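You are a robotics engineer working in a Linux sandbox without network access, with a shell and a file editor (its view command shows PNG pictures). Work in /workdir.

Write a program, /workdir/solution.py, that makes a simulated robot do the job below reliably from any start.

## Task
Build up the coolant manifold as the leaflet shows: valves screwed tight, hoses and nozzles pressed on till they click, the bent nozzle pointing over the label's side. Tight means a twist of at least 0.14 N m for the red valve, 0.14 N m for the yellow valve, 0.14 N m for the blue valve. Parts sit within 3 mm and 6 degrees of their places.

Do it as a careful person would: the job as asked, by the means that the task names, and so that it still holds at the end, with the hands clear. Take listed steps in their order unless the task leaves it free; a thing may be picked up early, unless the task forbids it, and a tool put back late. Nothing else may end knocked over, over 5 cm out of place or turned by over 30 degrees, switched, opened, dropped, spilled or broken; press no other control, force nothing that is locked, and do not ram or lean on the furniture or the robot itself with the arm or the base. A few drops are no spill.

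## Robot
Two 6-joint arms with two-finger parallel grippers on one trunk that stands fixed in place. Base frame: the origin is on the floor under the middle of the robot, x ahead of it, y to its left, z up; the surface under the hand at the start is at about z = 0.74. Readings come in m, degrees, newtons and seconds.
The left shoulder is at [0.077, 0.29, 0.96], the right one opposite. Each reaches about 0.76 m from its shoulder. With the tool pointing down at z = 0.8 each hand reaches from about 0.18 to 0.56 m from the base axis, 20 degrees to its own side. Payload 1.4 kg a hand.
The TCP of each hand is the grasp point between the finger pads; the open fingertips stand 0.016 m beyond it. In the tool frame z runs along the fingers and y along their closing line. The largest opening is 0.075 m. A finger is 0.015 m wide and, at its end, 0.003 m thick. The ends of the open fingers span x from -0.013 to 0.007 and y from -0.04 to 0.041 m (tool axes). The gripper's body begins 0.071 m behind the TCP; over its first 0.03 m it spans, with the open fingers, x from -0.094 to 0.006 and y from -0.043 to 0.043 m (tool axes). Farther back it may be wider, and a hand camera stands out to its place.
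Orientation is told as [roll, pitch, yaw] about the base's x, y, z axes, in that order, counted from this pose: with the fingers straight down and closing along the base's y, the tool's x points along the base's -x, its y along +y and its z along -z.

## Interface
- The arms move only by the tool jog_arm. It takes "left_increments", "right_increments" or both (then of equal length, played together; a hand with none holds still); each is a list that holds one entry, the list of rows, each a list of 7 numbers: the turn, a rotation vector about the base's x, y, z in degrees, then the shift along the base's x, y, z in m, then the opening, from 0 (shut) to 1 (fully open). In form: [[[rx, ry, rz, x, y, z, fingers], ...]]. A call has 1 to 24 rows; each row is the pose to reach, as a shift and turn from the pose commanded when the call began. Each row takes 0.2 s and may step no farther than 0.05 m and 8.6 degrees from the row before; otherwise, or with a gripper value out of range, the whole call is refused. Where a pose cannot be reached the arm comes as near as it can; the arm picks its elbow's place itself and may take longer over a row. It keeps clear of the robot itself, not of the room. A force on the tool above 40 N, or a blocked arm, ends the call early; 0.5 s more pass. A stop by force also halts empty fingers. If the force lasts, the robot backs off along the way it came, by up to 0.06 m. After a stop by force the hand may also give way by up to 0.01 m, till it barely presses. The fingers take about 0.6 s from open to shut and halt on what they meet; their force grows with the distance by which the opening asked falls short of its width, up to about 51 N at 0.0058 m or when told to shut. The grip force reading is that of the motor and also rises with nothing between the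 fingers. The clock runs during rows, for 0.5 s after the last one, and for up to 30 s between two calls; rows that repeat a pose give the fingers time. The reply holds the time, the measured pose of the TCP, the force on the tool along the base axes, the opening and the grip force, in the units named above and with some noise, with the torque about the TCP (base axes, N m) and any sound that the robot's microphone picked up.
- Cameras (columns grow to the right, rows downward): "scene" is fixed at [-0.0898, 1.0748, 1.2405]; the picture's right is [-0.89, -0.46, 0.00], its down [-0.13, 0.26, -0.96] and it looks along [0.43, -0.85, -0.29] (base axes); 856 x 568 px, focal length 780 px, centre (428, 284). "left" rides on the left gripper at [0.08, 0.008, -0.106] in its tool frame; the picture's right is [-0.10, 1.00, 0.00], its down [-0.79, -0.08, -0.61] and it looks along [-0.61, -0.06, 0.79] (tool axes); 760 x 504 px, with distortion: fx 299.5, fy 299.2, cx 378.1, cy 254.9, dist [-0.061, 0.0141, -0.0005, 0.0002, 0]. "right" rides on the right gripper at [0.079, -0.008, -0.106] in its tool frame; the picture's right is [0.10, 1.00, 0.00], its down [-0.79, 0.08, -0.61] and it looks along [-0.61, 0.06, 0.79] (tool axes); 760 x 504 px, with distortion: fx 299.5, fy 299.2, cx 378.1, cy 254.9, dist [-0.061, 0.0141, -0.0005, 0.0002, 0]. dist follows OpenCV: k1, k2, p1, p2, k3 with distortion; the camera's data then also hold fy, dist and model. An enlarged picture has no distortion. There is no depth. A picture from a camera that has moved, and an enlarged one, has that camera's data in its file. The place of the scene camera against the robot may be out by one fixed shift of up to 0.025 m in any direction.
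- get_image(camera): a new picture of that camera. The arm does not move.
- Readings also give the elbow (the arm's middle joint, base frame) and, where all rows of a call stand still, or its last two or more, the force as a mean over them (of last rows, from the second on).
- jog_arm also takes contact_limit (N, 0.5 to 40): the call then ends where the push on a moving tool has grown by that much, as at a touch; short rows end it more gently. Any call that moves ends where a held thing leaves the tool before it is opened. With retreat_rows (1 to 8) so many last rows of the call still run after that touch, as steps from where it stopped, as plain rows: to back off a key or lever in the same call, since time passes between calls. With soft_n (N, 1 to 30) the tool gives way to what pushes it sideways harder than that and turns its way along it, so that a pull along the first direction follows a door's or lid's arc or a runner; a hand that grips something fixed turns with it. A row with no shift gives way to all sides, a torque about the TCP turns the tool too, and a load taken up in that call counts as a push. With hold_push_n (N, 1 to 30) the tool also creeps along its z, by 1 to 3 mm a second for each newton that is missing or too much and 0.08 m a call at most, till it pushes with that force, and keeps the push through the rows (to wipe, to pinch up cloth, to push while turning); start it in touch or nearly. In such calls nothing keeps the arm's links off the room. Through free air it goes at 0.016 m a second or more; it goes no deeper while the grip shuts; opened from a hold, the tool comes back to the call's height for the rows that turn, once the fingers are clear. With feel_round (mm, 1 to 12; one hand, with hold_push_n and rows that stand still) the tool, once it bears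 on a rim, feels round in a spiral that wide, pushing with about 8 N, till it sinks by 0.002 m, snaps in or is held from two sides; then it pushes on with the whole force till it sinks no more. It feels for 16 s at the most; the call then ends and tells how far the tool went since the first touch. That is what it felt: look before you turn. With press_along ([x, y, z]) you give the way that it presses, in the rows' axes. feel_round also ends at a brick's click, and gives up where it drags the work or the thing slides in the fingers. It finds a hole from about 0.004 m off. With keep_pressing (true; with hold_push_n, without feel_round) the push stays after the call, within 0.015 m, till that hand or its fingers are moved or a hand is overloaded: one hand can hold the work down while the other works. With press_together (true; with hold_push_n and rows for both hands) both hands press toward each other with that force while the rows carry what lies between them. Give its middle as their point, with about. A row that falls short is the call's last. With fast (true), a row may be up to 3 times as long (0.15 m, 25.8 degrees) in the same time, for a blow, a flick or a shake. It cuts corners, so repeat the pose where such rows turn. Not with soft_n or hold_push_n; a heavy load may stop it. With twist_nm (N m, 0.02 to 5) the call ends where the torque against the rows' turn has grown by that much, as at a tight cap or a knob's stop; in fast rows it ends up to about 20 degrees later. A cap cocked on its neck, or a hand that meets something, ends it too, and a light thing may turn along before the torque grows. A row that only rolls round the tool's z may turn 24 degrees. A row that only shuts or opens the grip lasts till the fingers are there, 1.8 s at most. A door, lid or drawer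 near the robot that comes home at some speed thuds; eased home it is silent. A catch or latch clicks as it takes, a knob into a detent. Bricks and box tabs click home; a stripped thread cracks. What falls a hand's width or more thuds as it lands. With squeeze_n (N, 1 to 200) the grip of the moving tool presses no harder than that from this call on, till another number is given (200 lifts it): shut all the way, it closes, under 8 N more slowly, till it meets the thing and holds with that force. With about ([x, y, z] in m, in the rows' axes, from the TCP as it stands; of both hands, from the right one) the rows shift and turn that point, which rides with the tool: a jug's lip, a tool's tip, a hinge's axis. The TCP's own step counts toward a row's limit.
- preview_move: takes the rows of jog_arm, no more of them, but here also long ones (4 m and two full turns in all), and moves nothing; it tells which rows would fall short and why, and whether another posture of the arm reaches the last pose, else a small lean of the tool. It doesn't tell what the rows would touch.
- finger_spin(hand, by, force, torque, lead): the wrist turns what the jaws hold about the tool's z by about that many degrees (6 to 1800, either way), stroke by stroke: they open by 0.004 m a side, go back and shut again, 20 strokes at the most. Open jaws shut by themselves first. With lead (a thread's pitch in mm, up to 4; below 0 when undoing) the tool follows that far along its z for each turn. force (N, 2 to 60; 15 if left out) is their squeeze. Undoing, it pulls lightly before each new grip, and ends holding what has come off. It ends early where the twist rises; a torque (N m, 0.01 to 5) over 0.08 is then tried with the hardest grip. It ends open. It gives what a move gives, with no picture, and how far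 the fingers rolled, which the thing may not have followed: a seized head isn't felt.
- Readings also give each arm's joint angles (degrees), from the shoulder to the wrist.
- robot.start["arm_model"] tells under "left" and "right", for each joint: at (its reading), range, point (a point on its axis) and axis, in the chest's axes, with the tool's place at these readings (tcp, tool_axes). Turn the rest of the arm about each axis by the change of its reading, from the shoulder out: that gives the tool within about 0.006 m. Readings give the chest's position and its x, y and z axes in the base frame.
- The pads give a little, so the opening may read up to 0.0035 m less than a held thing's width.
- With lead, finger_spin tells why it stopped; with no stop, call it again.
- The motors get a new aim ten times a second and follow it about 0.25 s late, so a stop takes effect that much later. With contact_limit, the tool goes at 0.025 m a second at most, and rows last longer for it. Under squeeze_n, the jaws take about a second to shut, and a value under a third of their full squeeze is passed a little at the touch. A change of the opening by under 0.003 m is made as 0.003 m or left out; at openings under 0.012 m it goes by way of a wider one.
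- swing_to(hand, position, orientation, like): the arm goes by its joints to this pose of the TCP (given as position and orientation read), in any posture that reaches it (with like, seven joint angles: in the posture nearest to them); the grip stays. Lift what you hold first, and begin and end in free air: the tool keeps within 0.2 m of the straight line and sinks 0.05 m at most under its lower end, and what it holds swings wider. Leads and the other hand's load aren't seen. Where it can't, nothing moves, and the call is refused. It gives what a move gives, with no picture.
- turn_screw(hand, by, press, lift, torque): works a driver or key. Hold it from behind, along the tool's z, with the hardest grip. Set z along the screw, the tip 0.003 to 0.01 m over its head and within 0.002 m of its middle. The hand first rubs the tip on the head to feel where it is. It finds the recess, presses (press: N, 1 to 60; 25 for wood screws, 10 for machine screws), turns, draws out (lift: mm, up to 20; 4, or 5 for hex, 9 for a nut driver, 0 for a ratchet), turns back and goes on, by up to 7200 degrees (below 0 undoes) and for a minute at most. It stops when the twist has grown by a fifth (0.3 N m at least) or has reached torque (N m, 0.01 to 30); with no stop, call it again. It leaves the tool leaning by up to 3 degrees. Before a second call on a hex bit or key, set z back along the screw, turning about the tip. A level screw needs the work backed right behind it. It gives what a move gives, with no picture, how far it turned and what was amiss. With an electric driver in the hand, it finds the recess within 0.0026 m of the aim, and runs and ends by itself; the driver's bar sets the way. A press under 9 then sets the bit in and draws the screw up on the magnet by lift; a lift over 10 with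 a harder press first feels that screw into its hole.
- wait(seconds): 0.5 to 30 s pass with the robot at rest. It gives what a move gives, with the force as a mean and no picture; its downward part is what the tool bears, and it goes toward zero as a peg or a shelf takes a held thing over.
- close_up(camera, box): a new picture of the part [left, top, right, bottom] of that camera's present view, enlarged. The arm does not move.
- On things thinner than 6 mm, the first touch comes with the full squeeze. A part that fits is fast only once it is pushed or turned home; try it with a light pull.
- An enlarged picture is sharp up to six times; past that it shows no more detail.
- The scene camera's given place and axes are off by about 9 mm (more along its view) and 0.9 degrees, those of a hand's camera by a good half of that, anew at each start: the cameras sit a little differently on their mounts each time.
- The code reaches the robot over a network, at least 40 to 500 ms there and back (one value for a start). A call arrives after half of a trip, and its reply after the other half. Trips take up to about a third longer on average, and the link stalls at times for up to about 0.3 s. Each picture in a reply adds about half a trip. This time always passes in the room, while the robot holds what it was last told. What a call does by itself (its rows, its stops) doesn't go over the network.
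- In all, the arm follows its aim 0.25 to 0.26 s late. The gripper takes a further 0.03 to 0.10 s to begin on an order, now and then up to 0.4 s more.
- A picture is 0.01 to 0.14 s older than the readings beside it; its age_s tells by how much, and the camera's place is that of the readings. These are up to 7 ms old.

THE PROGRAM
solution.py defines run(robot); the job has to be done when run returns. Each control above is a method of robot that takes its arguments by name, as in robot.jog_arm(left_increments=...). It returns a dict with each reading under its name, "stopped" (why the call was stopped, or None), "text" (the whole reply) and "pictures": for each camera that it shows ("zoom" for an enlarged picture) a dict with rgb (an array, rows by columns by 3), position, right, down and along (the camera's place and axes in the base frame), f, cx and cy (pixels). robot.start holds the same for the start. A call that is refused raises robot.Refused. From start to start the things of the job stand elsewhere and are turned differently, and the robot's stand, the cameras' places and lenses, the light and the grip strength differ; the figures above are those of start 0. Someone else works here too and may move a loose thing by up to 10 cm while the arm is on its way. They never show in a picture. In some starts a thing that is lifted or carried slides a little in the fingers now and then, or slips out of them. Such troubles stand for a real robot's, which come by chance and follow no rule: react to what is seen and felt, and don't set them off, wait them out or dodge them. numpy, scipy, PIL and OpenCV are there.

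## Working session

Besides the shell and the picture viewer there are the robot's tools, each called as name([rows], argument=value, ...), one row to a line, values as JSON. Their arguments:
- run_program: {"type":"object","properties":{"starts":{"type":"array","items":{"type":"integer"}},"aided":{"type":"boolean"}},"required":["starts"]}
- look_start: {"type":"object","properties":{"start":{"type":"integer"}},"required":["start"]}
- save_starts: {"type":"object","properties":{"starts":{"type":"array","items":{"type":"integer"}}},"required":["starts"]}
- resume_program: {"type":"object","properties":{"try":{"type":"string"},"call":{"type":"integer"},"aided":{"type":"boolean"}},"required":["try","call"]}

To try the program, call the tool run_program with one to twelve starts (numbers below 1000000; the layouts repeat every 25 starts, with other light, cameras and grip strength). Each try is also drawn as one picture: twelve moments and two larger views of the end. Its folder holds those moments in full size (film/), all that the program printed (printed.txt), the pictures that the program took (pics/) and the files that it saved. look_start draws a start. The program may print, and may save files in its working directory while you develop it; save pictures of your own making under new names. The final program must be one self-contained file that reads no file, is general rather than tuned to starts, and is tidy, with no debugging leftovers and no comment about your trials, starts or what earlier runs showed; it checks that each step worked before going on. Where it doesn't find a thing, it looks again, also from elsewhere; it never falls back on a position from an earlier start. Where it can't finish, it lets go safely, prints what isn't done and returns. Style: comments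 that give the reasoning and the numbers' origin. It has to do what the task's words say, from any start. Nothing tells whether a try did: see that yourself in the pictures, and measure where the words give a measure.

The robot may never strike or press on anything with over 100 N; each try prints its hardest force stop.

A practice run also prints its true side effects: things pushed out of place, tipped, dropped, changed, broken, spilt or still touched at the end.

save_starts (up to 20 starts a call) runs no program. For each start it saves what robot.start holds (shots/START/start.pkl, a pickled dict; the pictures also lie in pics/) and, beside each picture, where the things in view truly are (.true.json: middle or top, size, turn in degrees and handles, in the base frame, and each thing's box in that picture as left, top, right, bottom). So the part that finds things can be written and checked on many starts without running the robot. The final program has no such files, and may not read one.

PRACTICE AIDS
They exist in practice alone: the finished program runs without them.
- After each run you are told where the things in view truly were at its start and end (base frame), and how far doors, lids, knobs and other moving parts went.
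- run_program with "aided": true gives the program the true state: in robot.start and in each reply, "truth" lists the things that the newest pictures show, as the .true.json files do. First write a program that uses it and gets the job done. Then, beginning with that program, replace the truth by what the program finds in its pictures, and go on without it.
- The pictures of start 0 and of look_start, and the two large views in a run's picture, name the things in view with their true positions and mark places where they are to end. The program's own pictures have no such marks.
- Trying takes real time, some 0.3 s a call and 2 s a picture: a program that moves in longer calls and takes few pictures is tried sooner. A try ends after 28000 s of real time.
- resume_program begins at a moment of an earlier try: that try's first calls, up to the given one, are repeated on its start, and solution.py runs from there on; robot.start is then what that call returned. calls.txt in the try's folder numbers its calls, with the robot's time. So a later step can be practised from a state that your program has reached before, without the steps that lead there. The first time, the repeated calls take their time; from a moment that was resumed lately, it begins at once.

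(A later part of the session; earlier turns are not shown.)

```bash
cd /workdir; for s in 0 5; do echo == $s; awk '/^###/{n=$2} /^heard|^stopped|leant/{print n": "$0}' runs/043_start$s/replies.txt | cut -c1-100 | head -14; done; grep "^\[34[0-9] \|^\[35[0-3]" runs/043_start5/out.txt | cut -c1-170; grep "^\[104[0-9] \|^\[107[2-9]\|^\[108[0-9]" runs/043_start0/out.txt | grep -v "seat\|down"| cut -c1-170; awk '/^### (1065|1066|1067|1068|1069|1070|1071) /{p=1} /^### (1072) /{p=0} p' runs/043_start0/replies.txt | grep "###\|right_joint\|right_force\|right_pos" | paste - - - -| cut -c1-220; for s in 0 3 5 11; do grep -h "pressed\|pulled" runs/043_start$s/out.txt | cut -c1-90; echo; done
```

```text
== 0
1069: stopped in row 6 (right hand): the arm was blocked; the commanded pose is now the measured one
1084: heard: snap
1128: stopped in row 3 (right hand): the arm was blocked; the commanded pose is now the measured one
1132: heard: snap
1169: stopped in row 3 (right hand): the arm was blocked; the commanded pose is now the measured one
1170: stopped in row 3 (right hand): the arm was blocked; the commanded pose is now the measured one
1226: heard: snap
1240: stopped in row 8 (right hand): the arm was blocked; the commanded pose is now the measured one
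1271: stopped in row 3 (right hand): the arm was blocked; the commanded pose is now the measured one
1272: stopped in row 3 (right hand): the arm was blocked; the commanded pose is now the measured one
1286: stopped in row 3 (right hand): the arm was blocked; the commanded pose is now the measured one
1287: stopped in row 3 (right hand): the arm was blocked; the commanded pose is now the measured one
1297: stopped in row 3 (right hand): the arm was blocked; the commanded pose is now the measured one
1298: stopped in row 4 (right hand): the arm was blocked; the commanded pose is now the measured one
== 5
176: stopped in row 6 (left hand): the held thing left the tool; the commanded pose is now the measu
349: heard: snap
363: stopped in row 5 (right hand): the arm was blocked; the commanded pose is now the measured one
364: stopped in row 6 (right hand): the arm was blocked; the commanded pose is now the measured one
385: stopped in row 1 (right hand): the force on the tool passed its limit at 40 N (the readings are
428: heard: snap
486: heard: snap
1132: heard: thud
1132: stopped in row 8 (right hand): the held thing left the tool; the commanded pose is now the mea
[341 766s]   at 16 [-1.84 -1.94 11.82] [ 0.9  0.4 -0.4]  
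[342 766s] held long hose 0.97 [-3.   0.7  0.   0.2 -0.  -0.1] gap 0.021
[342 766s]   seat 0.92 [ 1.6  4.1  1.8  0.3  0.1 -0.2] [0.5 0.2 0.5]
[344 770s]   at 14 [ 0.14  0.32 15.21] [ 1.8  1.5 -0.8]  
[345 771s]   at 8 [ 1.12  1.59 11.89] [-0.7  0.3  0. ]  
[346 772s]   at 3 [1.36 1.5  9.89] [-3.2 -2.   4.1]  
[347 774s]   at -1 [1.43 1.85 9.41] [-5.8 -3.7  9.5]  
[348 775s]   nudged 2 [2.57 0.44 9.75] [-4.1 -2.5 10.3] 
[349 777s]   nudged 5 [ 0.61 -0.23  0.9 ] [ 0.3 -1.   4.9] snap
[350 777s] held long hose 0.97 [-2.4  0.6  0.   0.2  0.  -0. ] gap 0.021
[350 777s]   seat 0.91 [-0.5  2.4  1.5  0.4  0.3  0.1] [0.5 0.1 0.5]
[350 777s]   in? [ 0.25 -0.51  0.73]
[351 780s]   pressed 14 [ 0.11 -0.54 -0.68] [-1.4 -1.8  9.5]   0.021
[352 782s]   pressed 18 [-0.2   0.12 -0.79] [-3.1 -2.7 10. ]   0.021
[1040 1907s] sight long hose True [0.81 0.91 1.  ] [ 4.3  1.4 -4.5] tilt 1 z 792.9
[1040 1907s] pick long hose right cost 2.5 gap 0.036 slant 0 lean 45 q [  3.  33. 116. -14.   9.  10.]
[1044 1916s]   shut 0.0211 0.022 [-0.4  0.2 -0.6] [-0.5  0.2  0.8]
[1046 1918s] held long hose 0.98 [ 0.7 13.7  0.   2.  -0.2 -3.5] gap 0.0211
[1046 1918s] put long hose [0.04] [60.]
[1049 1926s]   at 24 [ 1.13  0.78 26.08] [-2.3 -1.8  0.4]  
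[1072 1969s] anchored [-8.89  1.29  0.52]
[1073 1969s] gauge [0.86 0.85] [-0.3  0.3  3.4] [0.  0.1 2.8] tilt 0.6 turn 59.8
[1077 1976s] gauge [0.94 0.86] [-0.3  0.3  2.2] [0.  0.2 1.8] tilt 0.4 turn 59.8
[1081 1983s]   shut 0.0211 turn 0.0 [-3.34  1.18  2.6 ]
[1082 1985s]   pressed 16 [ 0.62 -0.78 -1.  ] [-0.6 -0.2 11.5]   0.021
[1083 1987s]   pressed 20 [ 0.66 -0.96 -1.  ] [-1.8 -0.9 11.6]   0.021
[1084 1989s]   pressed 24 [ 0.39 -1.34 -2.1 ] [-1.6 -0.9  8.8]  snap 0.021
[1085 1992s]   pulled -0.1 [ -2.5  -0.7 -14.6]  0.021
[1088 1996s] next short hose 3.2 0.4
### 1065 jog_arm {} 	right_position: [0.4595, 0.1727, 0.9029]	right_force: [-3.6, -1.7, 10.3]	right_joint angles: [50.4, 45.0, 0.0, 74.5, 6.2, 93.0, 2.9]
### 1066 jog_arm {} 	right_position: [0.459, 0.1729, 0.9028]	right_force: [-3.1, -2.6, 9.0]	right_joint angles: [50.4, 44.9, 0.0, 74.7, 6.0, 93.0, 2.8]
### 1067 jog_arm {} 	right_position: [0.4597, 0.1729, 0.9046]	right_force: [-2.5, -2.5, 6.3]	right_joint angles: [50.4, 44.8, 0.0, 74.6, 6.0, 93.1, 2.6]
### 1068 jog_arm {} 	right_position: [0.4577, 0.1706, 0.8999]	right_force: [0.1, -0.1, 0.4]	right_joint angles: [50.5, 44.9, 0.0, 74.9, 6.6, 93.1, 2.7]
### 1069 jog_arm {} 	right_position: [0.4461, 0.1581, 0.9556]	right_force: [0.7, 0.4, 0.2]	right_joint angles: [50.6, 37.2, 0.0, 75.6, 12.5, 93.4, 2.8]
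### 1070 jog_arm {} 	right_position: [0.3183, -0.4823, 0.9963]	right_force: [0.0, -0.3, 1.1]	right_joint angles: [-34.8, 0.4, 0.0, 100.4, 58.9, 90.6, -0.5]
### 1071 jog_arm {} 	right_position: [0.3165, -0.4814, 0.9954]	right_force: [0.1, -0.3, 0.6]	right_joint angles: [-34.9, 0.5, 0.0, 100.5, 59.3, 90.6, -0.4]
[1065 1950s]   pressed 14 [-2.35  1.04 -1.03] [-3.6 -1.7 10.3]   0.0211
[1066 1953s]   pressed 18 [-2.9   1.44 -1.18] [-3.1 -2.6  9. ]   0.0211
[1082 1985s]   pressed 16 [ 0.62 -0.78 -1.  ] [-0.6 -0.2 11.5]   0.021
[1083 1987s]   pressed 20 [ 0.66 -0.96 -1.  ] [-1.8 -0.9 11.6]   0.021
[1084 1989s]   pressed 24 [ 0.39 -1.34 -2.1 ] [-1.6 -0.9  8.8]  snap 0.021
[1085 1992s]   pulled -0.1 [ -2.5  -0.7 -14.6]  0.021
[1117 2051s]   pressed 14 [-0.95 -0.   -1.55] [-0.2  0.2  5.6]   0.0209
[1118 2054s]   pressed 18 [-0.75 -0.27 -1.95] [-1.4 -1.1  7.4]   0.0209
[1130 2076s]   pressed 16 [-1.3   1.28 -3.4 ] [0.  0.1 4.4]   0.021
[1131 2078s]   pressed 20 [-1.69  0.77 -3.71] [-2.2 -1.4  4.8]   0.021
[1132 2081s]   pressed 24 [-1.2  -0.08 -5.27] [-0.8 -1.   3. ]  snap 0.021
[1133 2084s]   pulled 0.3 [ -1.5  -2.8 -13.3]  0.021
[1208 2218s]   pressed 14 [-1.99  1.86 -1.24] [-0.4 -0.1  6.3]   0.0209
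[1209 2221s]   pressed 18 [-1.63  1.64 -1.26] [-0.8 -0.7  7.1]   0.0209
[1223 2247s]   pressed 16 [-0.8   0.74 -3.45] [-0.4  0.3  6.7]   0.0209
[1224 2249s]   pressed 20 [-0.8   1.21 -3.41] [-0.3  0.8  6.8]   0.0209
[1225 2252s]   pressed 24 [-1.05  0.73 -3.43] [-1.5 -1.1  4.3]   0.0209
[1226 2255s]   pressed 28 [-0.47  0.72 -4.16] [ 0.2 -0.2  7.5]  snap 0.0209
[1227 2257s]   pulled 0.3 [ -2.   -1.8 -12.4]  0.0209

[338 719s]   pressed 14 [ 0.07  0.08 -0.81] [-2.9 -3.1 10.5]   0.0209
[339 721s]   pressed 18 [ 0.07  0.08 -0.81] [-4.3 -3.6 10.4]   0.0209
[353 747s]   pressed 16 [ 0.07 -0.39 -0.36] [-1.8 -1.2 10.8]   0.0209
[354 749s]   pressed 20 [ 0.26 -0.04 -0.48] [-3.3 -0.8  8.9]   0.0209
[355 751s]   pressed 24 [-0.16 -0.53 -1.56] [-3.  -0.4  4.8]  snap 0.0209
[356 753s]   pulled 0.5 [ -0.4  -0.5 -12.2]  0.0209
[383 796s]   pressed 14 [ 0.93 -1.55 -0.69] [2.  1.3 4.5]   0.0209
[384 799s]   pressed 18 [ 1.49 -1.68 -0.97] [-0.6 -1.   5.2]   0.0209
[398 821s]   pressed 16 [ 0.16  0.48 -1.03] [ 1.4  0.9 10.2]   0.0209
[399 823s]   pressed 20 [-0.11  0.35 -2.05] [-0.7 -0.1  9.6]  snap 0.0209
[400 825s]   pulled -1.0 [ -1.1  -0.3 -12.4]  0.0209
[427 868s]   pressed 14 [-0.83  1.09 -0.6 ] [-1.4 -0.5  6.7]   0.0215
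[428 871s]   pressed 18 [-0.13  0.44 -0.75] [-1.1 -1.   6.3]   0.0215
[440 890s]   pressed 16 [-0.11 -0.08 -0.92] [-2.8 -2.1  6.4]   0.0209
[441 892s]   pressed 20 [ 0.33 -0.56 -1.04] [-2.1 -1.   7. ]   0.0209
[442 894s]   pressed 24 [-0.31  0.75 -1.87] [-0.3 -1.   6.8]  snap 0.0209
[443 896s]   pulled -0.8 [ -1.8  -1.8 -13.1]  0.0209

[351 780s]   pressed 14 [ 0.11 -0.54 -0.68] [-1.4 -1.8  9.5]   0.021
[352 782s]   pressed 18 [-0.2   0.12 -0.79] [-3.1 -2.7 10. ]   0.021
[360 795s]   pressed 16 [0.13 0.14 0.04] [-1.1 -0.8  7. ]   0.021
[361 797s]   pressed 20 [ 0.11  0.24 -0.26] [-0.8 -1.1  9.1]   0.021
[362 799s]   pressed 24 [ 0.19  0.03 -0.14] [-0.2  1.   9.7]   0.021
[363 801s]   pressed 28 [-0.73  0.1  -0.88] [-1.3 -0.1  4.7] stopped in row 5 (right hand)
[364 802s]   pressed 31 [-0.84  0.08 -0.77] [-0.7 -0.7  4.2] stopped in row 6 (right hand)
[365 805s]   pulled 0.9 [ 1.  -1.2 -7. ]  0.021
[413 886s]   pressed 14 [ 0.19  0.39 -0.5 ] [-7.3 -4.  12.7]   0.021
[414 888s]   pressed 18 [ 0.23  0.14 -0.21] [-4.5 -2.8 10. ]   0.021
[426 907s]   pressed 16 [ 0.28  0.22 -0.69] [-3.3 -1.4  6.3]   0.021
[427 909s]   pressed 20 [ 0.76 -0.44 -0.9 ] [-0.5  0.5 10.9]   0.021
[428 911s]   pressed 24 [ 0.45  0.47 -1.83] [-1.2  0.9 10.4]  snap 0.021
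[429 913s]   pulled -1.1 [ -1.6   0.2 -14. ]  0.021
[469 981s]   pressed 14 [-0.32  2.06 -0.71] [-1.2 -1.3  7.3]   0.021
[470 984s]   pressed 18 [-0.22  2.05 -0.91] [-5.5 -2.9 11. ]   0.021
[484 1006s]   pressed 16 [ 0.37  0.85 -0.33] [-0.1  0.9 10.3]   0.021
[485 1008s]   pressed 20 [ 0.71  0.73 -0.32] [ 0.9  0.7 10.3]   0.021
[486 1010s]   pressed 24 [-0.12  1.48 -1.42] [0.9 0.  9.4]  snap 0.021
[487 1013s]   pulled -0.9 [ -0.2  -0.6 -11.8]  0.021

[327 668s]   pressed 14 [-0.09 -0.85 -0.92] [-2.8 -1.9 11. ]   0.0212
[328 670s]   pressed 18 [-0.05 -1.46 -1.84] [-3.  -0.7  9.6]  snap 0.0212
[329 673s]   pulled -1.1 [-1.2  0.2 -8.2]  0.0212
[353 710s]   pressed 14 [-0.23  0.61 -0.42] [ 0.  -0.1  7.2]   0.0214
[354 712s]   pressed 18 [-0.1   0.76 -0.56] [-3.5 -2.7  9.8]   0.0214
[368 731s]   pressed 16 [ 0.54 -1.83 -0.41] [ 0.9  1.1 10.7]   0.0209
[369 733s]   pressed 20 [ 0.51 -1.4  -1.28] [-0.8  0.6 10. ]  snap 0.0209
[370 735s]   pulled -1.1 [ -2.2   0.2 -14.5]  0.0209
[412 802s]   pressed 14 [ 0.   -1.46 -0.58] [-4.  -0.7  9.6]   0.0207
[413 804s]   pressed 18 [-0.01 -1.22 -0.68] [-6.2  0.1  9.3]   0.0207
[424 820s]   pressed 16 [ 0.45 -0.98 -0.62] [-1.2 -0.8  9.5]   0.0212
[425 822s]   pressed 20 [ 0.52 -1.38 -1.51] [-0.3  0.3  9.9]  snap 0.0212
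[426 824s]   pulled -1.7 [ -0.6  -1.  -12.2]  0.0212
```

View /workdir/runs/043_start11/film.png

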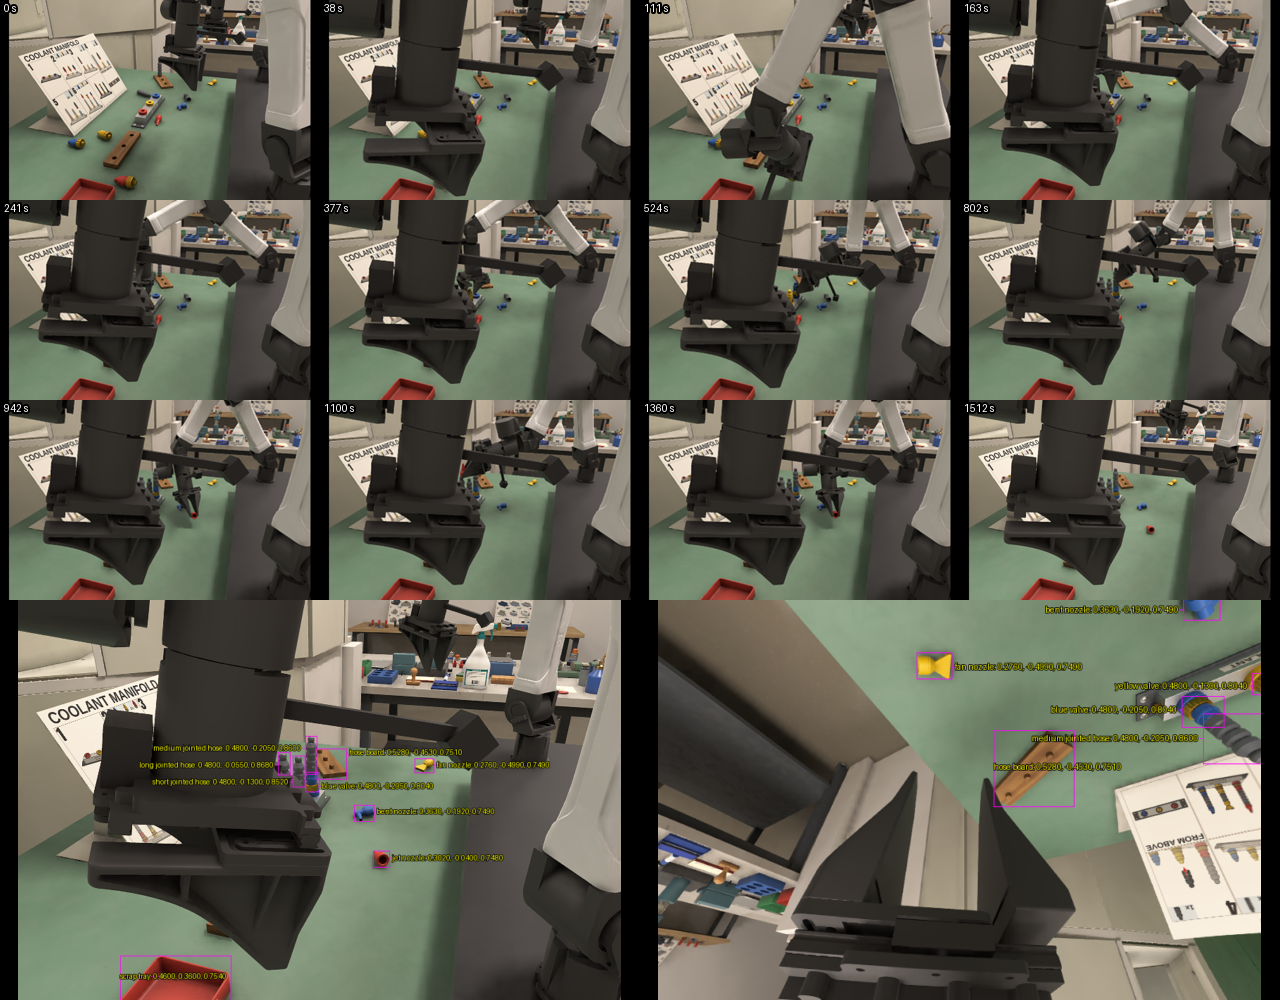

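```bash
cd /workdir/dev; ls; wc -l kin.py vis.py shapes.py core.py calib.py parts.py world.py plan.py job.py hands.py dbg.py y1.py; cat core.py
```

```text
arm0.py
b.sh
both.sh
calib.py
colstat.py
core.py
dbg.py
dry.py
e1.py
e10.py
e11.py
e2.py
e3.py
e4.py
e5.py
e6.py
e7.py
e8.py
e9.py
err.pkl
errfit.py
errfit2.py
errfit3.py
exp_base.py
hands.py
job.py
kin.py
last.sh
lay.py
manfit.py
mk.py
mock.py
mont.py
off.py
old
parts.py
plan.py
rect.py
shapefit.py
shapes.py
stock.py
top.py
topmap.py
vis.py
world.py
x1.py
x10.py
x11.py
x12.py
x13.py
x14.py
x2.py
x3.py
x4.py
x5.py
x6.py
x7.py
x8.py
x9.py
y1.py
    85 kin.py
   224 vis.py
    47 shapes.py
   291 core.py
   121 calib.py
   238 parts.py
   167 world.py
   291 plan.py
   240 job.py
   323 hands.py
    55 dbg.py
     5 y1.py
  2087 total
from shapes import *
import itertools
#BEGIN
BAND = np.array([0.37, 0.42, 0.45, 1.15, 1.15, 0.9])
DRAG = np.array([0, 0.15, 0.125, 0, 0, 0])
BIAS = np.array([0, -0.025, -0.035, 0, -0.15, 0])
STIFFNESS = np.radians([80, 80, 80, 10, 10, 10])
SUBSETS = np.array(list(itertools.product((0, 1), repeat=6)), float)
PARK = np.array([35.0, 0.0, 100.0, 70.0, 0.0, 0.0])
APEX = np.array([0.0047, 0.0025, 0.016])


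def rows_between(T0, poses):
    return np.concatenate([rotvec(poses[:, :3, :3] @ T0[:3, :3].T), poses[:, :3, 3] - T0[:3, 3]], 1)


def subdivide(hand, qs, step, turn):
    out = [qs[0]]
    for a, b in zip(qs[:-1], qs[1:]):
        n = 1
        while True:
            Q = a + np.linspace(0, 1, n + 1)[:, None] * (b - a)
            P = fk(hand, Q)[0]
            over = max(np.linalg.norm(np.diff(P[:, :3, 3], axis=0), axis=1).max() / step,
                       np.linalg.norm(rotvec(P[1:, :3, :3] @ np.swapaxes(P[:-1, :3, :3], 1, 2)), axis=1).max() / turn)
            if over < 1:
                break
            n = max(n + 1, int(n * over))
        out += list(Q[1:])
    return np.array(out)


def between(T0, T1, step=0.01, turn=3.0):
    """Poses along the straight way from T0 to T1, without T0."""
    spin, shift = rotvec(T1[:3, :3] @ T0[:3, :3].T), T1[:3, 3] - T0[:3, 3]
    n = int(np.ceil(max(1, np.linalg.norm(shift) / step, np.linalg.norm(spin) / turn)))
    k = np.arange(1, n + 1)[:, None] / n
    return pose(rot(spin * k) @ T0[:3, :3], T0[:3, 3] + shift * k)


def camera_pose(data):
    u, _, v = np.linalg.svd(np.array([data['right'], data['down'], data['along']]).T)
    return pose(u @ v, data['position'])


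class View(Picture):
    """A picture of a hand's camera, with the arm's state when it was taken."""

    def __init__(self, arm, data):
        super().__init__(data, arm.cast)
        self.arm, self.gap, self.way = arm, arm.gap, arm.way
        self.read = ik(arm.hand, camera_pose(data) @ inv(arm.read_mount))[0]

    @property
    def tool(self):
        return true_tool(self.arm.hand, true_joints(self.read, self.way, self.arm.errors), self.arm.errors)

    @property
    def camera(self):
        return self.tool @ self.arm.mount

    @property
    def hidden(self):
        return silhouette(self, gripper(self.gap, 2.0 if self.arm.tips is not None else 5.0), inv(self.arm.mount))

    def onto(self, uv, z):
        """Where the rays through these pixels meet the level z."""
        C = self.camera
        d = self.ray(uv) @ C[:3, :3].T
        return C[:3, 3] + d * ((z - C[2, 3]) / np.minimum(d[..., 2], -0.02))[..., None]


ERROR_SPREAD = np.array([1.2, 1.2, 1.2, 4, 2, 3] + [0.6] * 3 + [4, 4, 6] + [18, 4, 8])
MASSES = (0.6, 1.0, 0.4, 0.9)
SAG = np.array([0, 0.06, 0.04, 0.2, 0.16, 0])
SLACK = np.array([0, 0, 0, 0.09, 0.13, 0])
PLAY = 0.09


def jacobian(q):
    """Axes and places of the six joints, and the places of the four links' weights."""
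    T, elbow, wrist = fk('left', q)
    a = np.radians(q)
    out = np.stack([np.cos(a[..., 0]), np.sin(a[..., 0]), 0 * a[..., 0]], -1)
    across, pitch = np.cross(UP, out), a[..., 1:4].sum(-1, keepdims=True)
    shoulder = np.array([0.06, 0.3, 0.96]) + 0.02 * out
    hand, centre = (T[..., :3, 3] + T[..., :3, :3] @ p for p in (WRIST_IN_TOOL, [-0.035, 0, -0.1]))
    axes = np.stack([UP + 0 * out, across, across, across, np.cos(pitch) * out - np.sin(pitch) * UP, T[..., :3, 2]], -2)
    places = np.stack([shoulder - 0.02 * out, shoulder, elbow, wrist, hand, hand], -2) - T[..., None, :3, 3]
    weights = np.stack([(shoulder + elbow) / 2, (elbow + wrist) / 2, (wrist + hand) / 2, centre], -2) - T[..., None, :3, 3]
    return axes, places, weights


def gravity(q):
    """The torque (N m) of the links' weight about each joint."""
    axes, places, weights = jacobian(q)
    arms = np.cross(weights[..., None, :, :] - places[..., None, :], -UP)
    carried = np.arange(4) >= np.array([0, 0, 1, 2, 3, 3])[:, None]
    return 9.81 * (np.einsum('...jkc,...jc->...jk', arms, axes) * carried * MASSES).sum(-1)


def yielding(q, lever):
    """For a newton pressed down at this offset from the TCP: the joints' give in degrees, and that point's in mm."""
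    axes, places, _ = jacobian(q)
    torque = -np.cross(axes, lever[..., None, :] - places) @ UP
    return torque / STIFFNESS, 1000 * np.radians(torque ** 2 / STIFFNESS).sum(-1)


def true_joints(read, way, errors):
    load = gravity(read)
    return read + errors[:6] + SAG * (load - [0, 4, 3, 0.5, 0, 0]) + SLACK * np.tanh(load / 0.1) - PLAY * way


def true_tool(hand, q, errors):
    return shifted(fk(hand, q)[0], errors[12:] / 1000)


def true_mount(read_mount, errors):
    return read_mount @ pose(rot(errors[6:9]), errors[9:12] / 1000)


class Arm:
    def __init__(self, robot, hand, latest, both):
        self.robot, self.hand, self.latest, self.both = robot, hand, latest, both
        first = robot.start['pictures'][hand]
        self.read_mount = inv(read_pose(robot.start, hand)) @ camera_pose(first)
        self.cast = colour_cast(first['rgb'])
        self.lens = Picture(first, self.cast)
        self.errors, self.tips = np.zeros(15), None
        self.opening, self.command, self.anchored, self.heard = 1.0, self.read, False, ''
        self.load = self.hold = None
        self.band, self.bias = BAND.copy(), np.zeros(6)

    def call(self, name, **arguments):
        """A stop makes the measured poses of both arms their commanded ones, which are then known only roughly."""
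        reply = getattr(self.robot, name)(**arguments)
        self.latest.update(reply)
        if reply['stopped']:
            for arm in self.both:
                arm.command, arm.anchored = arm.read, False
        return reply

    @property
    def read(self):
        return ik(self.hand, read_pose(self.latest, self.hand))[0]

    @property
    def q(self):
        return true_joints(self.read, self.way, self.errors)

    def friction(self, q):
        """The middle and the half width of the band within which the command moves without moving the joint."""
        load = gravity(q)
        return self.bias + BIAS * load, self.band + DRAG * np.abs(load)

    @property
    def way(self):
        read = self.read
        middle, band = self.friction(read)
        return np.clip((self.command - read - middle) / band, -1, 1)

    @property
    def tool(self):
        return self.fk(self.q)

    def fk(self, q):
        return true_tool(self.hand, q, self.errors)

    def ik(self, T):
        q, margin = ik(self.hand, shifted(T, -self.errors[12:] / 1000))
        read = q - self.errors[:6]
        return q, np.minimum(margin, np.minimum(read - LIMITS[:, 0], LIMITS[:, 1] - read).min(-1))

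    @property
    def mount(self):
        return true_mount(self.read_mount, self.errors)

    @property
    def gap(self):
        return self.latest[self.hand + '_finger_gap']

    @property
    def force(self):
        return np.array(self.latest[self.hand + '_force'])

    def anchor(self, q):
        """Swing to a pose given outright. Rows count from the last command, so from now on that is known exactly."""
        T = fk(self.hand, q)[0]
        angles = Rotation.from_matrix(T[:3, :3] @ DOWN).as_euler('xyz', degrees=True)
        try:
            if not self.call('swing_to', hand=self.hand, position=T[:3, 3].tolist(), orientation=angles.tolist(),
                             like=list(self.latest[self.hand + '_joint angles']))['stopped']:
                self.command, self.anchored = np.array(q, float), True
        except self.robot.Refused as refusal:
            note('swing refused', refusal)

    def play(self, commands, step=0.045, turn=8.2, first=0, hold=0, **options):
        """Send a path of joint commands as rows; first and hold are rows that stand still before and after it."""
        commands = np.clip(commands, LIMITS[:, 0] + 0.5, LIMITS[:, 1] - 0.5)
        path = subdivide(self.hand, [self.command] + list(commands), step, turn)
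        path = np.concatenate([path[:1]] * first + [path] + [path[-1:]] * hold)
        poses, self.heard = fk(self.hand, path)[0], ''
        for k in range(0, len(poses) - 1, 24):
            rows = [[*map(float, row), float(self.opening)] for row in rows_between(poses[k], poses[k + 1:k + 25])]
            reply = self.call('jog_arm', **{self.hand + '_increments': [rows]}, **options)
            self.heard += str(reply.get('heard') or '')
            if reply['stopped']:
                break
            self.command = path[k + len(rows)]
        return reply

    def follow(self, qs, **options):
        """Take the true joints through these angles; each command leads by the friction that it has to overcome."""
        start, read, way = self.q, self.read, self.way
        at, lag, commands = start, self.command - read, []
        for q in qs:
            moves = np.abs(q - at) > 0.03
            wanted = np.where(moves, np.sign(q - at), way)
            middle, band = self.friction(q)
            anew = moves & ((wanted * way < 0.6) | (np.abs(q - start) > 3) | (np.abs(lag - middle) > 2 * band))
            lag, at, way = np.where(anew, middle + wanted * band, lag), np.where(moves, q, at), wanted
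            commands.append(at - (true_joints(at - self.errors[:6], way, self.errors) - at + self.errors[:6]) + lag)
        reply = self.play(commands, **options)
        miss = self.command - self.read - middle - way * band
        if not reply['stopped'] and options.get('hold'):
            plausible, miss = np.abs(miss).max() < 1.2, miss * (moves & (np.abs(at - start) > 1))
            if not self.anchored:
                self.command = self.command - miss
            elif plausible:
                self.bias, self.band = self.bias + 0.15 * miss, np.clip(self.band + 0.15 * way * miss, 0.4 * BAND, 1.8 * BAND)
        return reply

    def line(self, T, step=0.02, turn=5.0, **options):
        return self.follow(self.ik(between(self.tool, T, step, turn))[0], **options)

    def nearest(self, T, point=np.zeros(3), give=0.05):
        """Joint angles that bring this point of the tool to where T has it. A joint that has to turn back lands
        0.22 degrees off, one that goes on 0.07, so joints stay still where a small turn of the tool does as well
        (a turn counts as the way it makes at a lever of give)."""
        q, tool = self.q, self.tool
        axes, places, _ = jacobian(q)
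        J = np.radians(np.c_[np.cross(axes, tool[:3, :3] @ point - places), give * axes]).T
        exact = self.ik(T)[0] - q
        moves = (np.linalg.pinv(J * SUBSETS[:, None]) @ (J @ exact)) * SUBSETS
        scatter = np.where(np.sign(moves) * self.way > 0.6, 0.07, 0.22) * SUBSETS
        cost = (((moves - exact) @ J.T) ** 2).sum(1) + scatter ** 2 @ (J ** 2).sum(0)
        return q + moves[cost.argmin()]

    def miss(self, T, point=np.zeros(3)):
        return apply(self.tool, point) - apply(T, point)

    def settle(self, T, point=np.zeros(3), tolerance=0.0008, tries=4, **options):
        """Go the short way to T, and on till the readings agree."""
        for _ in range(tries):
            q = self.nearest(T, point)
            turned = np.linalg.norm(departure(T, self.tool)[:3])
            if np.linalg.norm(self.miss(T, point)) < tolerance and turned < 0.03 or np.abs(q - self.q).max() < 0.03:
                break
            steps = 1 + int(np.linalg.norm(self.miss(T, point)) / 0.012)
            if self.follow(np.linspace(self.q, q, steps + 1)[1:], hold=2, **options)['stopped']:
                return False
        return True

    def bearing(self, T, point):
        """A function that gives the command under which this point of the tool, held at T, presses down with a force."""
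        q = self.ik(T)[0]
        per_newton = yielding(q, T[:3, :3] @ point)[0]
        middle, band = self.friction(q)
        rest = q - (self.q - self.read) + middle
        return lambda force: rest + np.sign(per_newton * force) * band * np.minimum(1, np.abs(per_newton) / 0.1) + per_newton * force

    def twist(self, point):
        """The torque that the tool meets about the vertical through this point."""
        return (np.array(self.latest[self.hand + '_torque']) + np.cross(self.tool[:3, 3] - point, self.force))[2]

    def grip(self, gap, rows=1, **options):
        self.opening = min(1.0, gap / 0.075)
        return self.play([self.command] * rows, **options)

    def look(self, points=None, border=0.01):
        """The whole picture, or an enlargement of the part of it that holds these points."""
        if points is None:
            return View(self, self.robot.get_image(camera=self.hand)['pictures'][self.hand])
        P = apply(inv(self.tool @ self.mount), points)
        depth = np.maximum(P[:, 2:], 0.02)
        uv, room = P[:, :2] / depth * self.lens.f + self.lens.centre, border / depth * self.lens.f
        low, high = (uv - room).min(0), (uv + room).max(0)
        half = self.lens.size / 2 * np.clip(((high - low) / self.lens.size).max(), 1 / 6, 1)
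        middle = np.clip((low + high) / 2, half, self.lens.size - half)
        box = [int(v) for v in np.r_[middle - half, middle + half]]
        return View(self, self.robot.close_up(camera=self.hand, box=box)['pictures']['zoom'])
```

```bash
cd /workdir/dev; cat hands.py
```

```text
from job import *
#BEGIN
class Hands(Eyes):
    """The single steps of the work."""

    def pick(self, kind, plan):
        """Take a loose part by the grasp that plan gives, which is chosen anew after each close look at the part."""
        choice = plan(self.world, self.arms, kind)
        arm = choice.arm
        for looks in range(4):
            T = self.world.loose[kind]
            tool = T @ choice.G
            over = shifted(tool, max(0.045, apply(T, kind.points)[:, 2].max() + 0.02 - lowest_corner(tool, choice.gap)) * UP)
            off = departure(arm.tool, over)
            if looks and np.linalg.norm(off[3:]) < 0.02 and np.linalg.norm(off[:3]) < 0.25:
                break
            arm.opening = min(1.0, (choice.gap + 0.025) / 0.075)
            self.travel(arm, arm.ik(over)[0], hold=3)
            self.sight(arm, kind)
            choice = plan(self.world, [arm], kind, arm.tool)
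            if not choice:
                raise Trouble('the %s lies otherwise than it seemed to' % kind.name)
        else:
            raise Trouble('no steady grasp was found on the %s' % kind.name)
        note('pick', kind.name, arm.hand, 'cost', round(choice.cost, 1), 'gap', choice.gap, 'slant', round(np.degrees(np.arcsin(tool[2, 1]))), 'lean', round(np.degrees(np.arccos(-choice.G[2, 2]))), 'q', arm.ik(tool)[0].round())
        arm.opening, way = choice.gap / 0.075, way_in(tool)
        start = max(0.022, (over[2, 3] - tool[2, 3]) - 0.025)
        for height, tolerance, tries in ((start, 0.002, 3), (0.008, 0.003, 1), (0.0, 0.0013, 2)):
            arm.settle(shifted(tool, height * way), tolerance=tolerance, tries=tries)
            note('  down', np.round(1000 * arm.miss(shifted(tool, height * way)), 1), self.latest['stopped'] or '', arm.force)
        arm.grip(0.0, rows=3, squeeze_n=200)
        note('  shut', arm.gap, choice.width, np.round(1000 * arm.miss(tool), 1), arm.force)
        hold = inv(arm.tool) @ T
        hold[1, 3] -= apply(hold, choice.G[2, 3] * UP)[1]
        if arm.gap < 0.003:
            arm.grip(choice.gap)
            arm.line(over)
            raise Trouble('the fingers missed the %s' % kind.name)
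        arm.load, arm.hold = kind, hold
        del self.world.loose[kind]
        arm.line(shifted(arm.tool, 0.06 * UP), step=0.012, hold=2)
        self.check_load(arm)
        return arm

    def lay_aside(self, arm):
        """Lay the held part on a free place before the manifold, turned so that it can be taken for fitting."""
        kind = arm.load
        T = plan_laying(self.world, self.arms, arm, kind, arm.hold)
        if T is None:
            raise Trouble('there is no room to lay the %s down' % kind.name)
        tool = T @ inv(arm.hold)
        note('lay', kind.name, 1000 * apply(T, kind.middle), 'heading', round(np.degrees(np.arctan2(T[1, 2], T[0, 2]))), 'q', arm.ik(tool)[0].round())
        self.travel(arm, arm.ik(shifted(tool, 0.035 * UP))[0], hold=1)
        for height in (0.012, 0.0):
            arm.settle(shifted(tool, height * UP), tolerance=0.002, tries=1 if height else 2)
        note('  laid', np.round(1000 * arm.miss(tool), 1), arm.force)
        self.check_load(arm)
        self.note_place(kind, arm.tool @ arm.hold)
        arm.load = None
        arm.grip(arm.gap + 0.007, rows=2)
        arm.opening = min(1.0, (arm.gap + 0.010) / 0.075)
        arm.line(shifted(arm.tool, 0.045 * way_in(arm.tool)), step=0.012)

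    def put(self, arm):
        """Set the held part into its port or onto its ball, and see that it has gone in. Returns the seat as seen."""
        kind = arm.load
        self.feel(arm, arm.look(apply(arm.tool @ arm.hold, kind.points), 0.008))
        cost, turn = fitting(self.world, arm, kind, inv(arm.hold)[None])
        note('put', kind.name, cost, turn)
        if not np.isfinite(cost[0]):
            raise Trouble('the %s cannot be fitted as it is held' % kind.name)
        M, seat = self.world.manifold, seat_of(kind) @ about_z(turn[0])
        mouth, rest = (THREAD, 0.005) if kind.family == 'valve' else (SOCKET, 0.001)

        def goal(height):
            return shifted(M @ seat @ inv(arm.hold), height * UP)

        def go(height, **options):
            arm.settle(goal(height), arm.hold[:3, 3], **options)
            self.check_load(arm)
            note('  at %.0f' % (1000 * height), 1000 * error(), arm.force, self.latest['stopped'] or '', arm.heard)

        def error():
            return (arm.tool @ arm.hold - M @ seat)[:3, 3]

        self.travel(arm, arm.ik(goal(mouth + 0.028))[0], hold=1)
        go(mouth + 0.012, tolerance=0.003, tries=2)
        M = self.aim(arm, M)
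        for _ in range(5):
            go(mouth + 0.004, tolerance=0.001, tries=3)
            M = self.aim(arm, M)
            for _ in range(3):
                go(mouth + 0.0015, tolerance=0.0009, tries=2)
                if np.linalg.norm(error()[:2]) < (0.0011 if kind.family == 'valve' else 0.0016):
                    break
            for height in np.linspace(mouth, rest - 0.002, 3 if kind.family == 'valve' else 4)[1:]:
                go(height, tolerance=0.0005, tries=1)
            for force in (2, 5):
                if error()[2] > rest + 0.0015:
                    press = arm.bearing(goal(rest), arm.hold[:3, 3])
                    arm.play([press(force)] * 2 + [press(0.5)], hold=1)
                    note('  nudged', force, 1000 * error(), arm.force, arm.heard)
            M = self.aim(arm, M)
            note('  in?', 1000 * error())
            if error()[2] < rest + 0.002 and np.linalg.norm(error()[:2]) < 0.004:
                return M @ seat
            arm.line(shifted(arm.tool, (mouth + 0.007 - error()[2]) * UP), hold=1)
        arm.line(shifted(arm.tool, 0.03 * UP))
        raise Trouble('the %s does not go onto its seat' % kind.name)

    def let_stand(self, arm, seat):
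        """Let go of a part that stands on its seat but is not fast yet."""
        kind, turn = arm.load, turn_of(inv(self.world.manifold) @ arm.tool @ arm.hold)
        self.world.placed[kind] = resting(kind, turn)
        self.last_seen[kind], arm.load = seat[:3, 3], None
        arm.grip(TOP_GAP, rows=2)

    def withdraw(self, arm):
        arm.line(shifted(arm.tool, 0.055 * way_out(arm.tool)), step=0.012)

    def straddle(self, arm, kind, G, M):
        """Bring the open fingers round a standing part, to the grasp G; the part is measured on the way."""
        def goal():
            return M @ shifted(seat_of(kind), (self.world.placed[kind] - seat_of(kind))[2, 3] * UP) @ G

        off = departure(arm.tool, goal())
        if np.linalg.norm(off[3:]) > 0.03 or np.linalg.norm(off[:3]) > 0.6:
            for other in self.arms:
                if np.linalg.norm((other.tool - goal())[:3, 3]) < 0.05:
                    self.withdraw(other)
            out = way_out(goal()) * (kind.length - G[2, 3] + 0.025)
            arm.opening = WIDE_GAP / 0.075
            self.travel(arm, arm.ik(shifted(goal(), out))[0], hold=3)
            M = self.gauge(arm, kind, M)
            arm.opening = TOP_GAP / 0.075
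            arm.settle(shifted(goal(), 0.5 * out), tolerance=0.003, tries=2)
        arm.line(goal(), step=0.01, hold=2)
        return self.gauge(arm, kind, M)

    def nearest_arm(self, kind):
        place = apply(self.world.manifold, seat_of(kind)[:3, 3])
        return min(self.arms, key=lambda arm: np.linalg.norm(arm.tool[:3, 3] - place))

    def screw(self, kind):
        """Turn a valve down stroke by stroke, till the fingers slip on it under a twist well over the one asked for."""
        plan = plan_screwing(self.world, self.arms, kind, self.nearest_arm(kind))
        if not plan:
            raise Trouble('there is no room to turn the %s' % kind.name)
        arm, lean, first, last = plan
        note('screw', kind.name, arm.hand, lean, first, last)
        seat, heading = seat_of(kind), np.clip(turn_of(inv(self.world.manifold) @ arm.tool @ pose(DOWN)), last + 30, first - 30)
        M = self.straddle(arm, kind, grasp(heading, lean, VALVE_HOLD, across=-0.006), self.world.manifold)
        gauged = heading

        def height():
            return (self.world.placed[kind] - seat)[2, 3]

        def sweep(to, below=0.0, **options):
            """Turn the hand about the valve to this heading; gives the twist that it meets there."""
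            nonlocal heading
            headings = np.linspace(heading, to, 2 + int(abs(to - heading) / 7.8))[1:]
            tool = M @ seat @ grasp(headings, lean + 0 * headings, VALVE_HOLD + height() - below + 0 * headings, across=-0.006)
            stopped = arm.follow(arm.ik(tool)[0], **options)['stopped']
            heading = turn_of(inv(M) @ arm.tool @ pose(DOWN)) if stopped else to
            if stopped: note('  sweep stopped', stopped)
            return arm.twist((M @ seat)[:3, 3])

        def stroke(free, squeeze):
            """One stroke, pressing 1.5 mm down so that the thread takes; whether it ended tight. Slipping fingers walk off
            the valve, so within 1.2 mm of home the twist is read every 35 degrees. It has to be high twice running."""
            sweep(first, hold=1)
            arm.opening, high, options = 0.0, 0, dict(first=2, squeeze_n=squeeze)
            while heading > last + 5 and high < 2:
                leg = min(heading - last, 15 if high else max(35, 360 * (height() - 0.0012) / PITCH))
                twist = sweep(heading - leg, 0.0015, hold=1, **options) - free
                note('  leg', round(leg), round(twist, 2), arm.gap, arm.force, 1000 * (arm.tool - M @ seat @ grasp(heading, lean, VALVE_HOLD + height(), across=-0.006))[:3, 3], arm.heard)
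                if arm.gap < 0.012:
                    break
                high, options = high + 1 if twist > TIGHT else 0, {}
                self.world.placed[kind][2, 3] -= np.clip(height(), 0, PITCH * leg / 360)
            arm.grip(VALVE_GAP)
            return high == 2

        free = np.clip(sweep(heading - 25, hold=1), 0, 0.15)
        note('  free', round(free, 2))
        for squeeze in (38, 38, 45, 50, 50):
            tight = any(stroke(free, squeeze) for _ in range(2 + int(height() / PITCH * 360 / (first - last))))
            sweep(gauged, hold=2)
            M = self.gauge(arm, kind, M)
            if tight and height() < 0.0015:
                self.world.built[kind] = seat
                del self.world.placed[kind]
                return self.withdraw(arm)
            self.world.placed[kind][2, 3] = seat[2, 3] + np.clip(height(), 0, 0.006)
        raise Trouble('the %s does not come tight' % kind.name)

    def press(self, arm, seat, forces):
        """Press the held part down in ever harder pulses till it clicks; then a light pull tells whether it is fast."""
        kind, point = arm.load, arm.hold[:3, 3]
        before = apply(arm.tool, point)
        press = arm.bearing(pose(arm.tool[:3, :3], arm.tool[:3, 3] + (seat[:3, 3] - before) * [1, 1, 0]), point)
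        for force in forces:
            arm.play([press(force)] * 3 + [press(3)])
            note('  pressed', force, 1000 * (apply(arm.tool, point) - before), arm.force, self.latest['stopped'] or '', arm.heard, arm.gap)
            self.check_load(arm)
            if 'snap' in arm.heard or 'click' in arm.heard or before[2] - apply(arm.tool, point)[2] > 0.007:
                break
        else:
            if forces[-1] < 25:
                arm.play([press(0.5)], hold=1)
                return False
        arm.play([press(0), press(-3), press(-6)], hold=2, step=0.02)
        rise = apply(arm.tool, point)[2] - before[2]
        note('  pulled', round(1000 * rise, 1), arm.force, self.latest['stopped'] or '', arm.gap)
        self.check_load(arm)
        if rise > 0.006:
            self.world.placed.pop(kind, None)
            arm.line(shifted(arm.tool, 0.02 * UP), hold=2)
            raise Trouble('the %s came off at a light pull' % kind.name)
        arm.play([press(0)], hold=1)
        turn = turn_of(inv(self.world.manifold) @ arm.tool @ arm.hold)
        self.world.placed.pop(kind, None)
        self.world.built[kind], arm.load = seat_of(kind) @ about_z(turn), None
        arm.grip(TOP_GAP, rows=2)
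        self.withdraw(arm)
        return True

    def press_from_above(self, kind):
        """Take a part that stands loose on its ball from above, turn it to point as it should, and press it home."""
        M, height = self.world.manifold, top_hold(kind)
        for _ in range(6):
            plan = plan_pressing(self.world, self.arms, kind, turn_of(self.world.placed[kind]), self.nearest_arm(kind))
            if not plan:
                break
            arm, lean, start, low, high = plan
            note('above', kind.name, arm.hand, lean, start, low, high)
            M = self.straddle(arm, kind, grasp(start, lean, height, 0.007), M)
            T = self.world.placed[kind]
            needed = 0.0 if kind.round else -off_turn(kind, turn_of(T))
            turn = np.clip(needed, low - start, high - start)
            upright = M @ pose(p=T[:3, 3])
            arm.settle(upright @ grasp(start, lean, height, 0.007), tolerance=0.0012, tries=3)
            arm.load, arm.hold = kind, inv(arm.tool) @ upright @ about_z(turn_of(T))
            arm.grip(0.0, rows=3, squeeze_n=200)
            note('  shut', arm.gap, 'turn', round(turn, 1), 1000 * arm.miss(upright @ grasp(start, lean, height, 0.007)))
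            self.check_load(arm)
            if abs(turn) > 1.5:
                tool = upright @ about_z(np.linspace(0, turn, 2 + int(abs(turn) / 7))[1:]) @ inv(upright) @ arm.tool
                arm.follow(arm.ik(shifted(tool, -0.001 * UP))[0], hold=2)
            if kind.round or abs(needed) < 4:
                return self.press(arm, upright, (16, 20, 24, 28, 31))
            self.let_stand(arm, upright)
        raise Trouble('the %s could not be turned right' % kind.name)


class Job(Hands):
    """The order of the work, and what to do when a step fails."""

    def move_aside(self, kind):
        self.lay_aside(self.pick(kind, plan_any))

    def make_room(self, kind, place):
        """Move the loose part that lies nearest to this place, other than this kind."""
        distances = {other: np.linalg.norm(apply(T, other.middle) - place) for other, T in self.world.loose.items() if other is not kind}
        for other in sorted(distances, key=distances.get):
            if distances[other] < 0.16 and plan_any(self.world, self.arms, other):
                return self.move_aside(other)
        raise Trouble('no hand can get at the %s' % kind.name)

    def pick_early(self):
        """Fetch, while that is still easy, one part that the parts fitted before it would put out of reach."""
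        waiting = [kind for kind in KINDS if kind not in self.world.built]
        for n, kind in enumerate(waiting):
            if n and kind in self.world.loose:
                later = self.world.supposing(built={other: seat_of(other) for other in waiting[:n]})
                now, then = plan_any(self.world, self.arms, kind), plan_any(later, self.arms, kind)
                if now and (not then or then.cost > now.cost + 5):
                    note('early', kind.name, now.cost, then and then.cost)
                    self.move_aside(kind)
                    return True
        return False

    def advance(self, kind, tries):
        """One step toward having this part fast, from wherever it is now."""
        world = self.world
        for arm in self.arms:
            if arm.load:
                return self.lay_aside(arm)
        if self.lost:
            return self.search(min(self.lost, key=KINDS.index))
        if kind in world.placed:
            return self.screw(kind) if kind.family == 'valve' else self.press_from_above(kind)
        if not tries and kind in (VALVES[0], HOSES[0], NOZZLES[0]):
            for _ in range(4):
                if not self.pick_early():
                    break
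        direct, other = plan_direct(world, self.arms, kind), plan_any(world, self.arms, kind)
        note('next', kind.name, direct and round(direct.cost, 1), other and round(other.cost, 1))
        if direct and direct.cost < 20 + 8 * tries:
            arm = self.pick(kind, plan_direct)
            seat = self.put(arm)
            if kind.family == 'valve' or not kind.round or not self.press(arm, seat, (14, 18)):
                self.let_stand(arm, seat)
        elif not other:
            self.make_room(kind, self.last_seen[kind])
        elif not any(np.isfinite(lean_costs(world, arm, kind, HOLDS[kind.family][0] / 1000)[LEANS > kind.tilt - 40]).any() for arm in self.arms):
            self.make_room(kind, apply(world.manifold, seat_of(kind)[:3, 3]) - [0.08, 0, 0])
        else:
            self.move_aside(kind)

    def build(self):
        for kind in KINDS:
            for tries in range(20):
                if kind in self.world.built:
                    break
                try:
                    self.advance(kind, tries)
                except Trouble as trouble:
                    print('%s: %s' % (kind.name, trouble))
                    note('TROUBLE', trouble)
                checkpoint(self, '%03d' % STATE['n'])
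            if kind not in self.world.built:
                raise Trouble('the %s could not be fitted' % kind.name)
```

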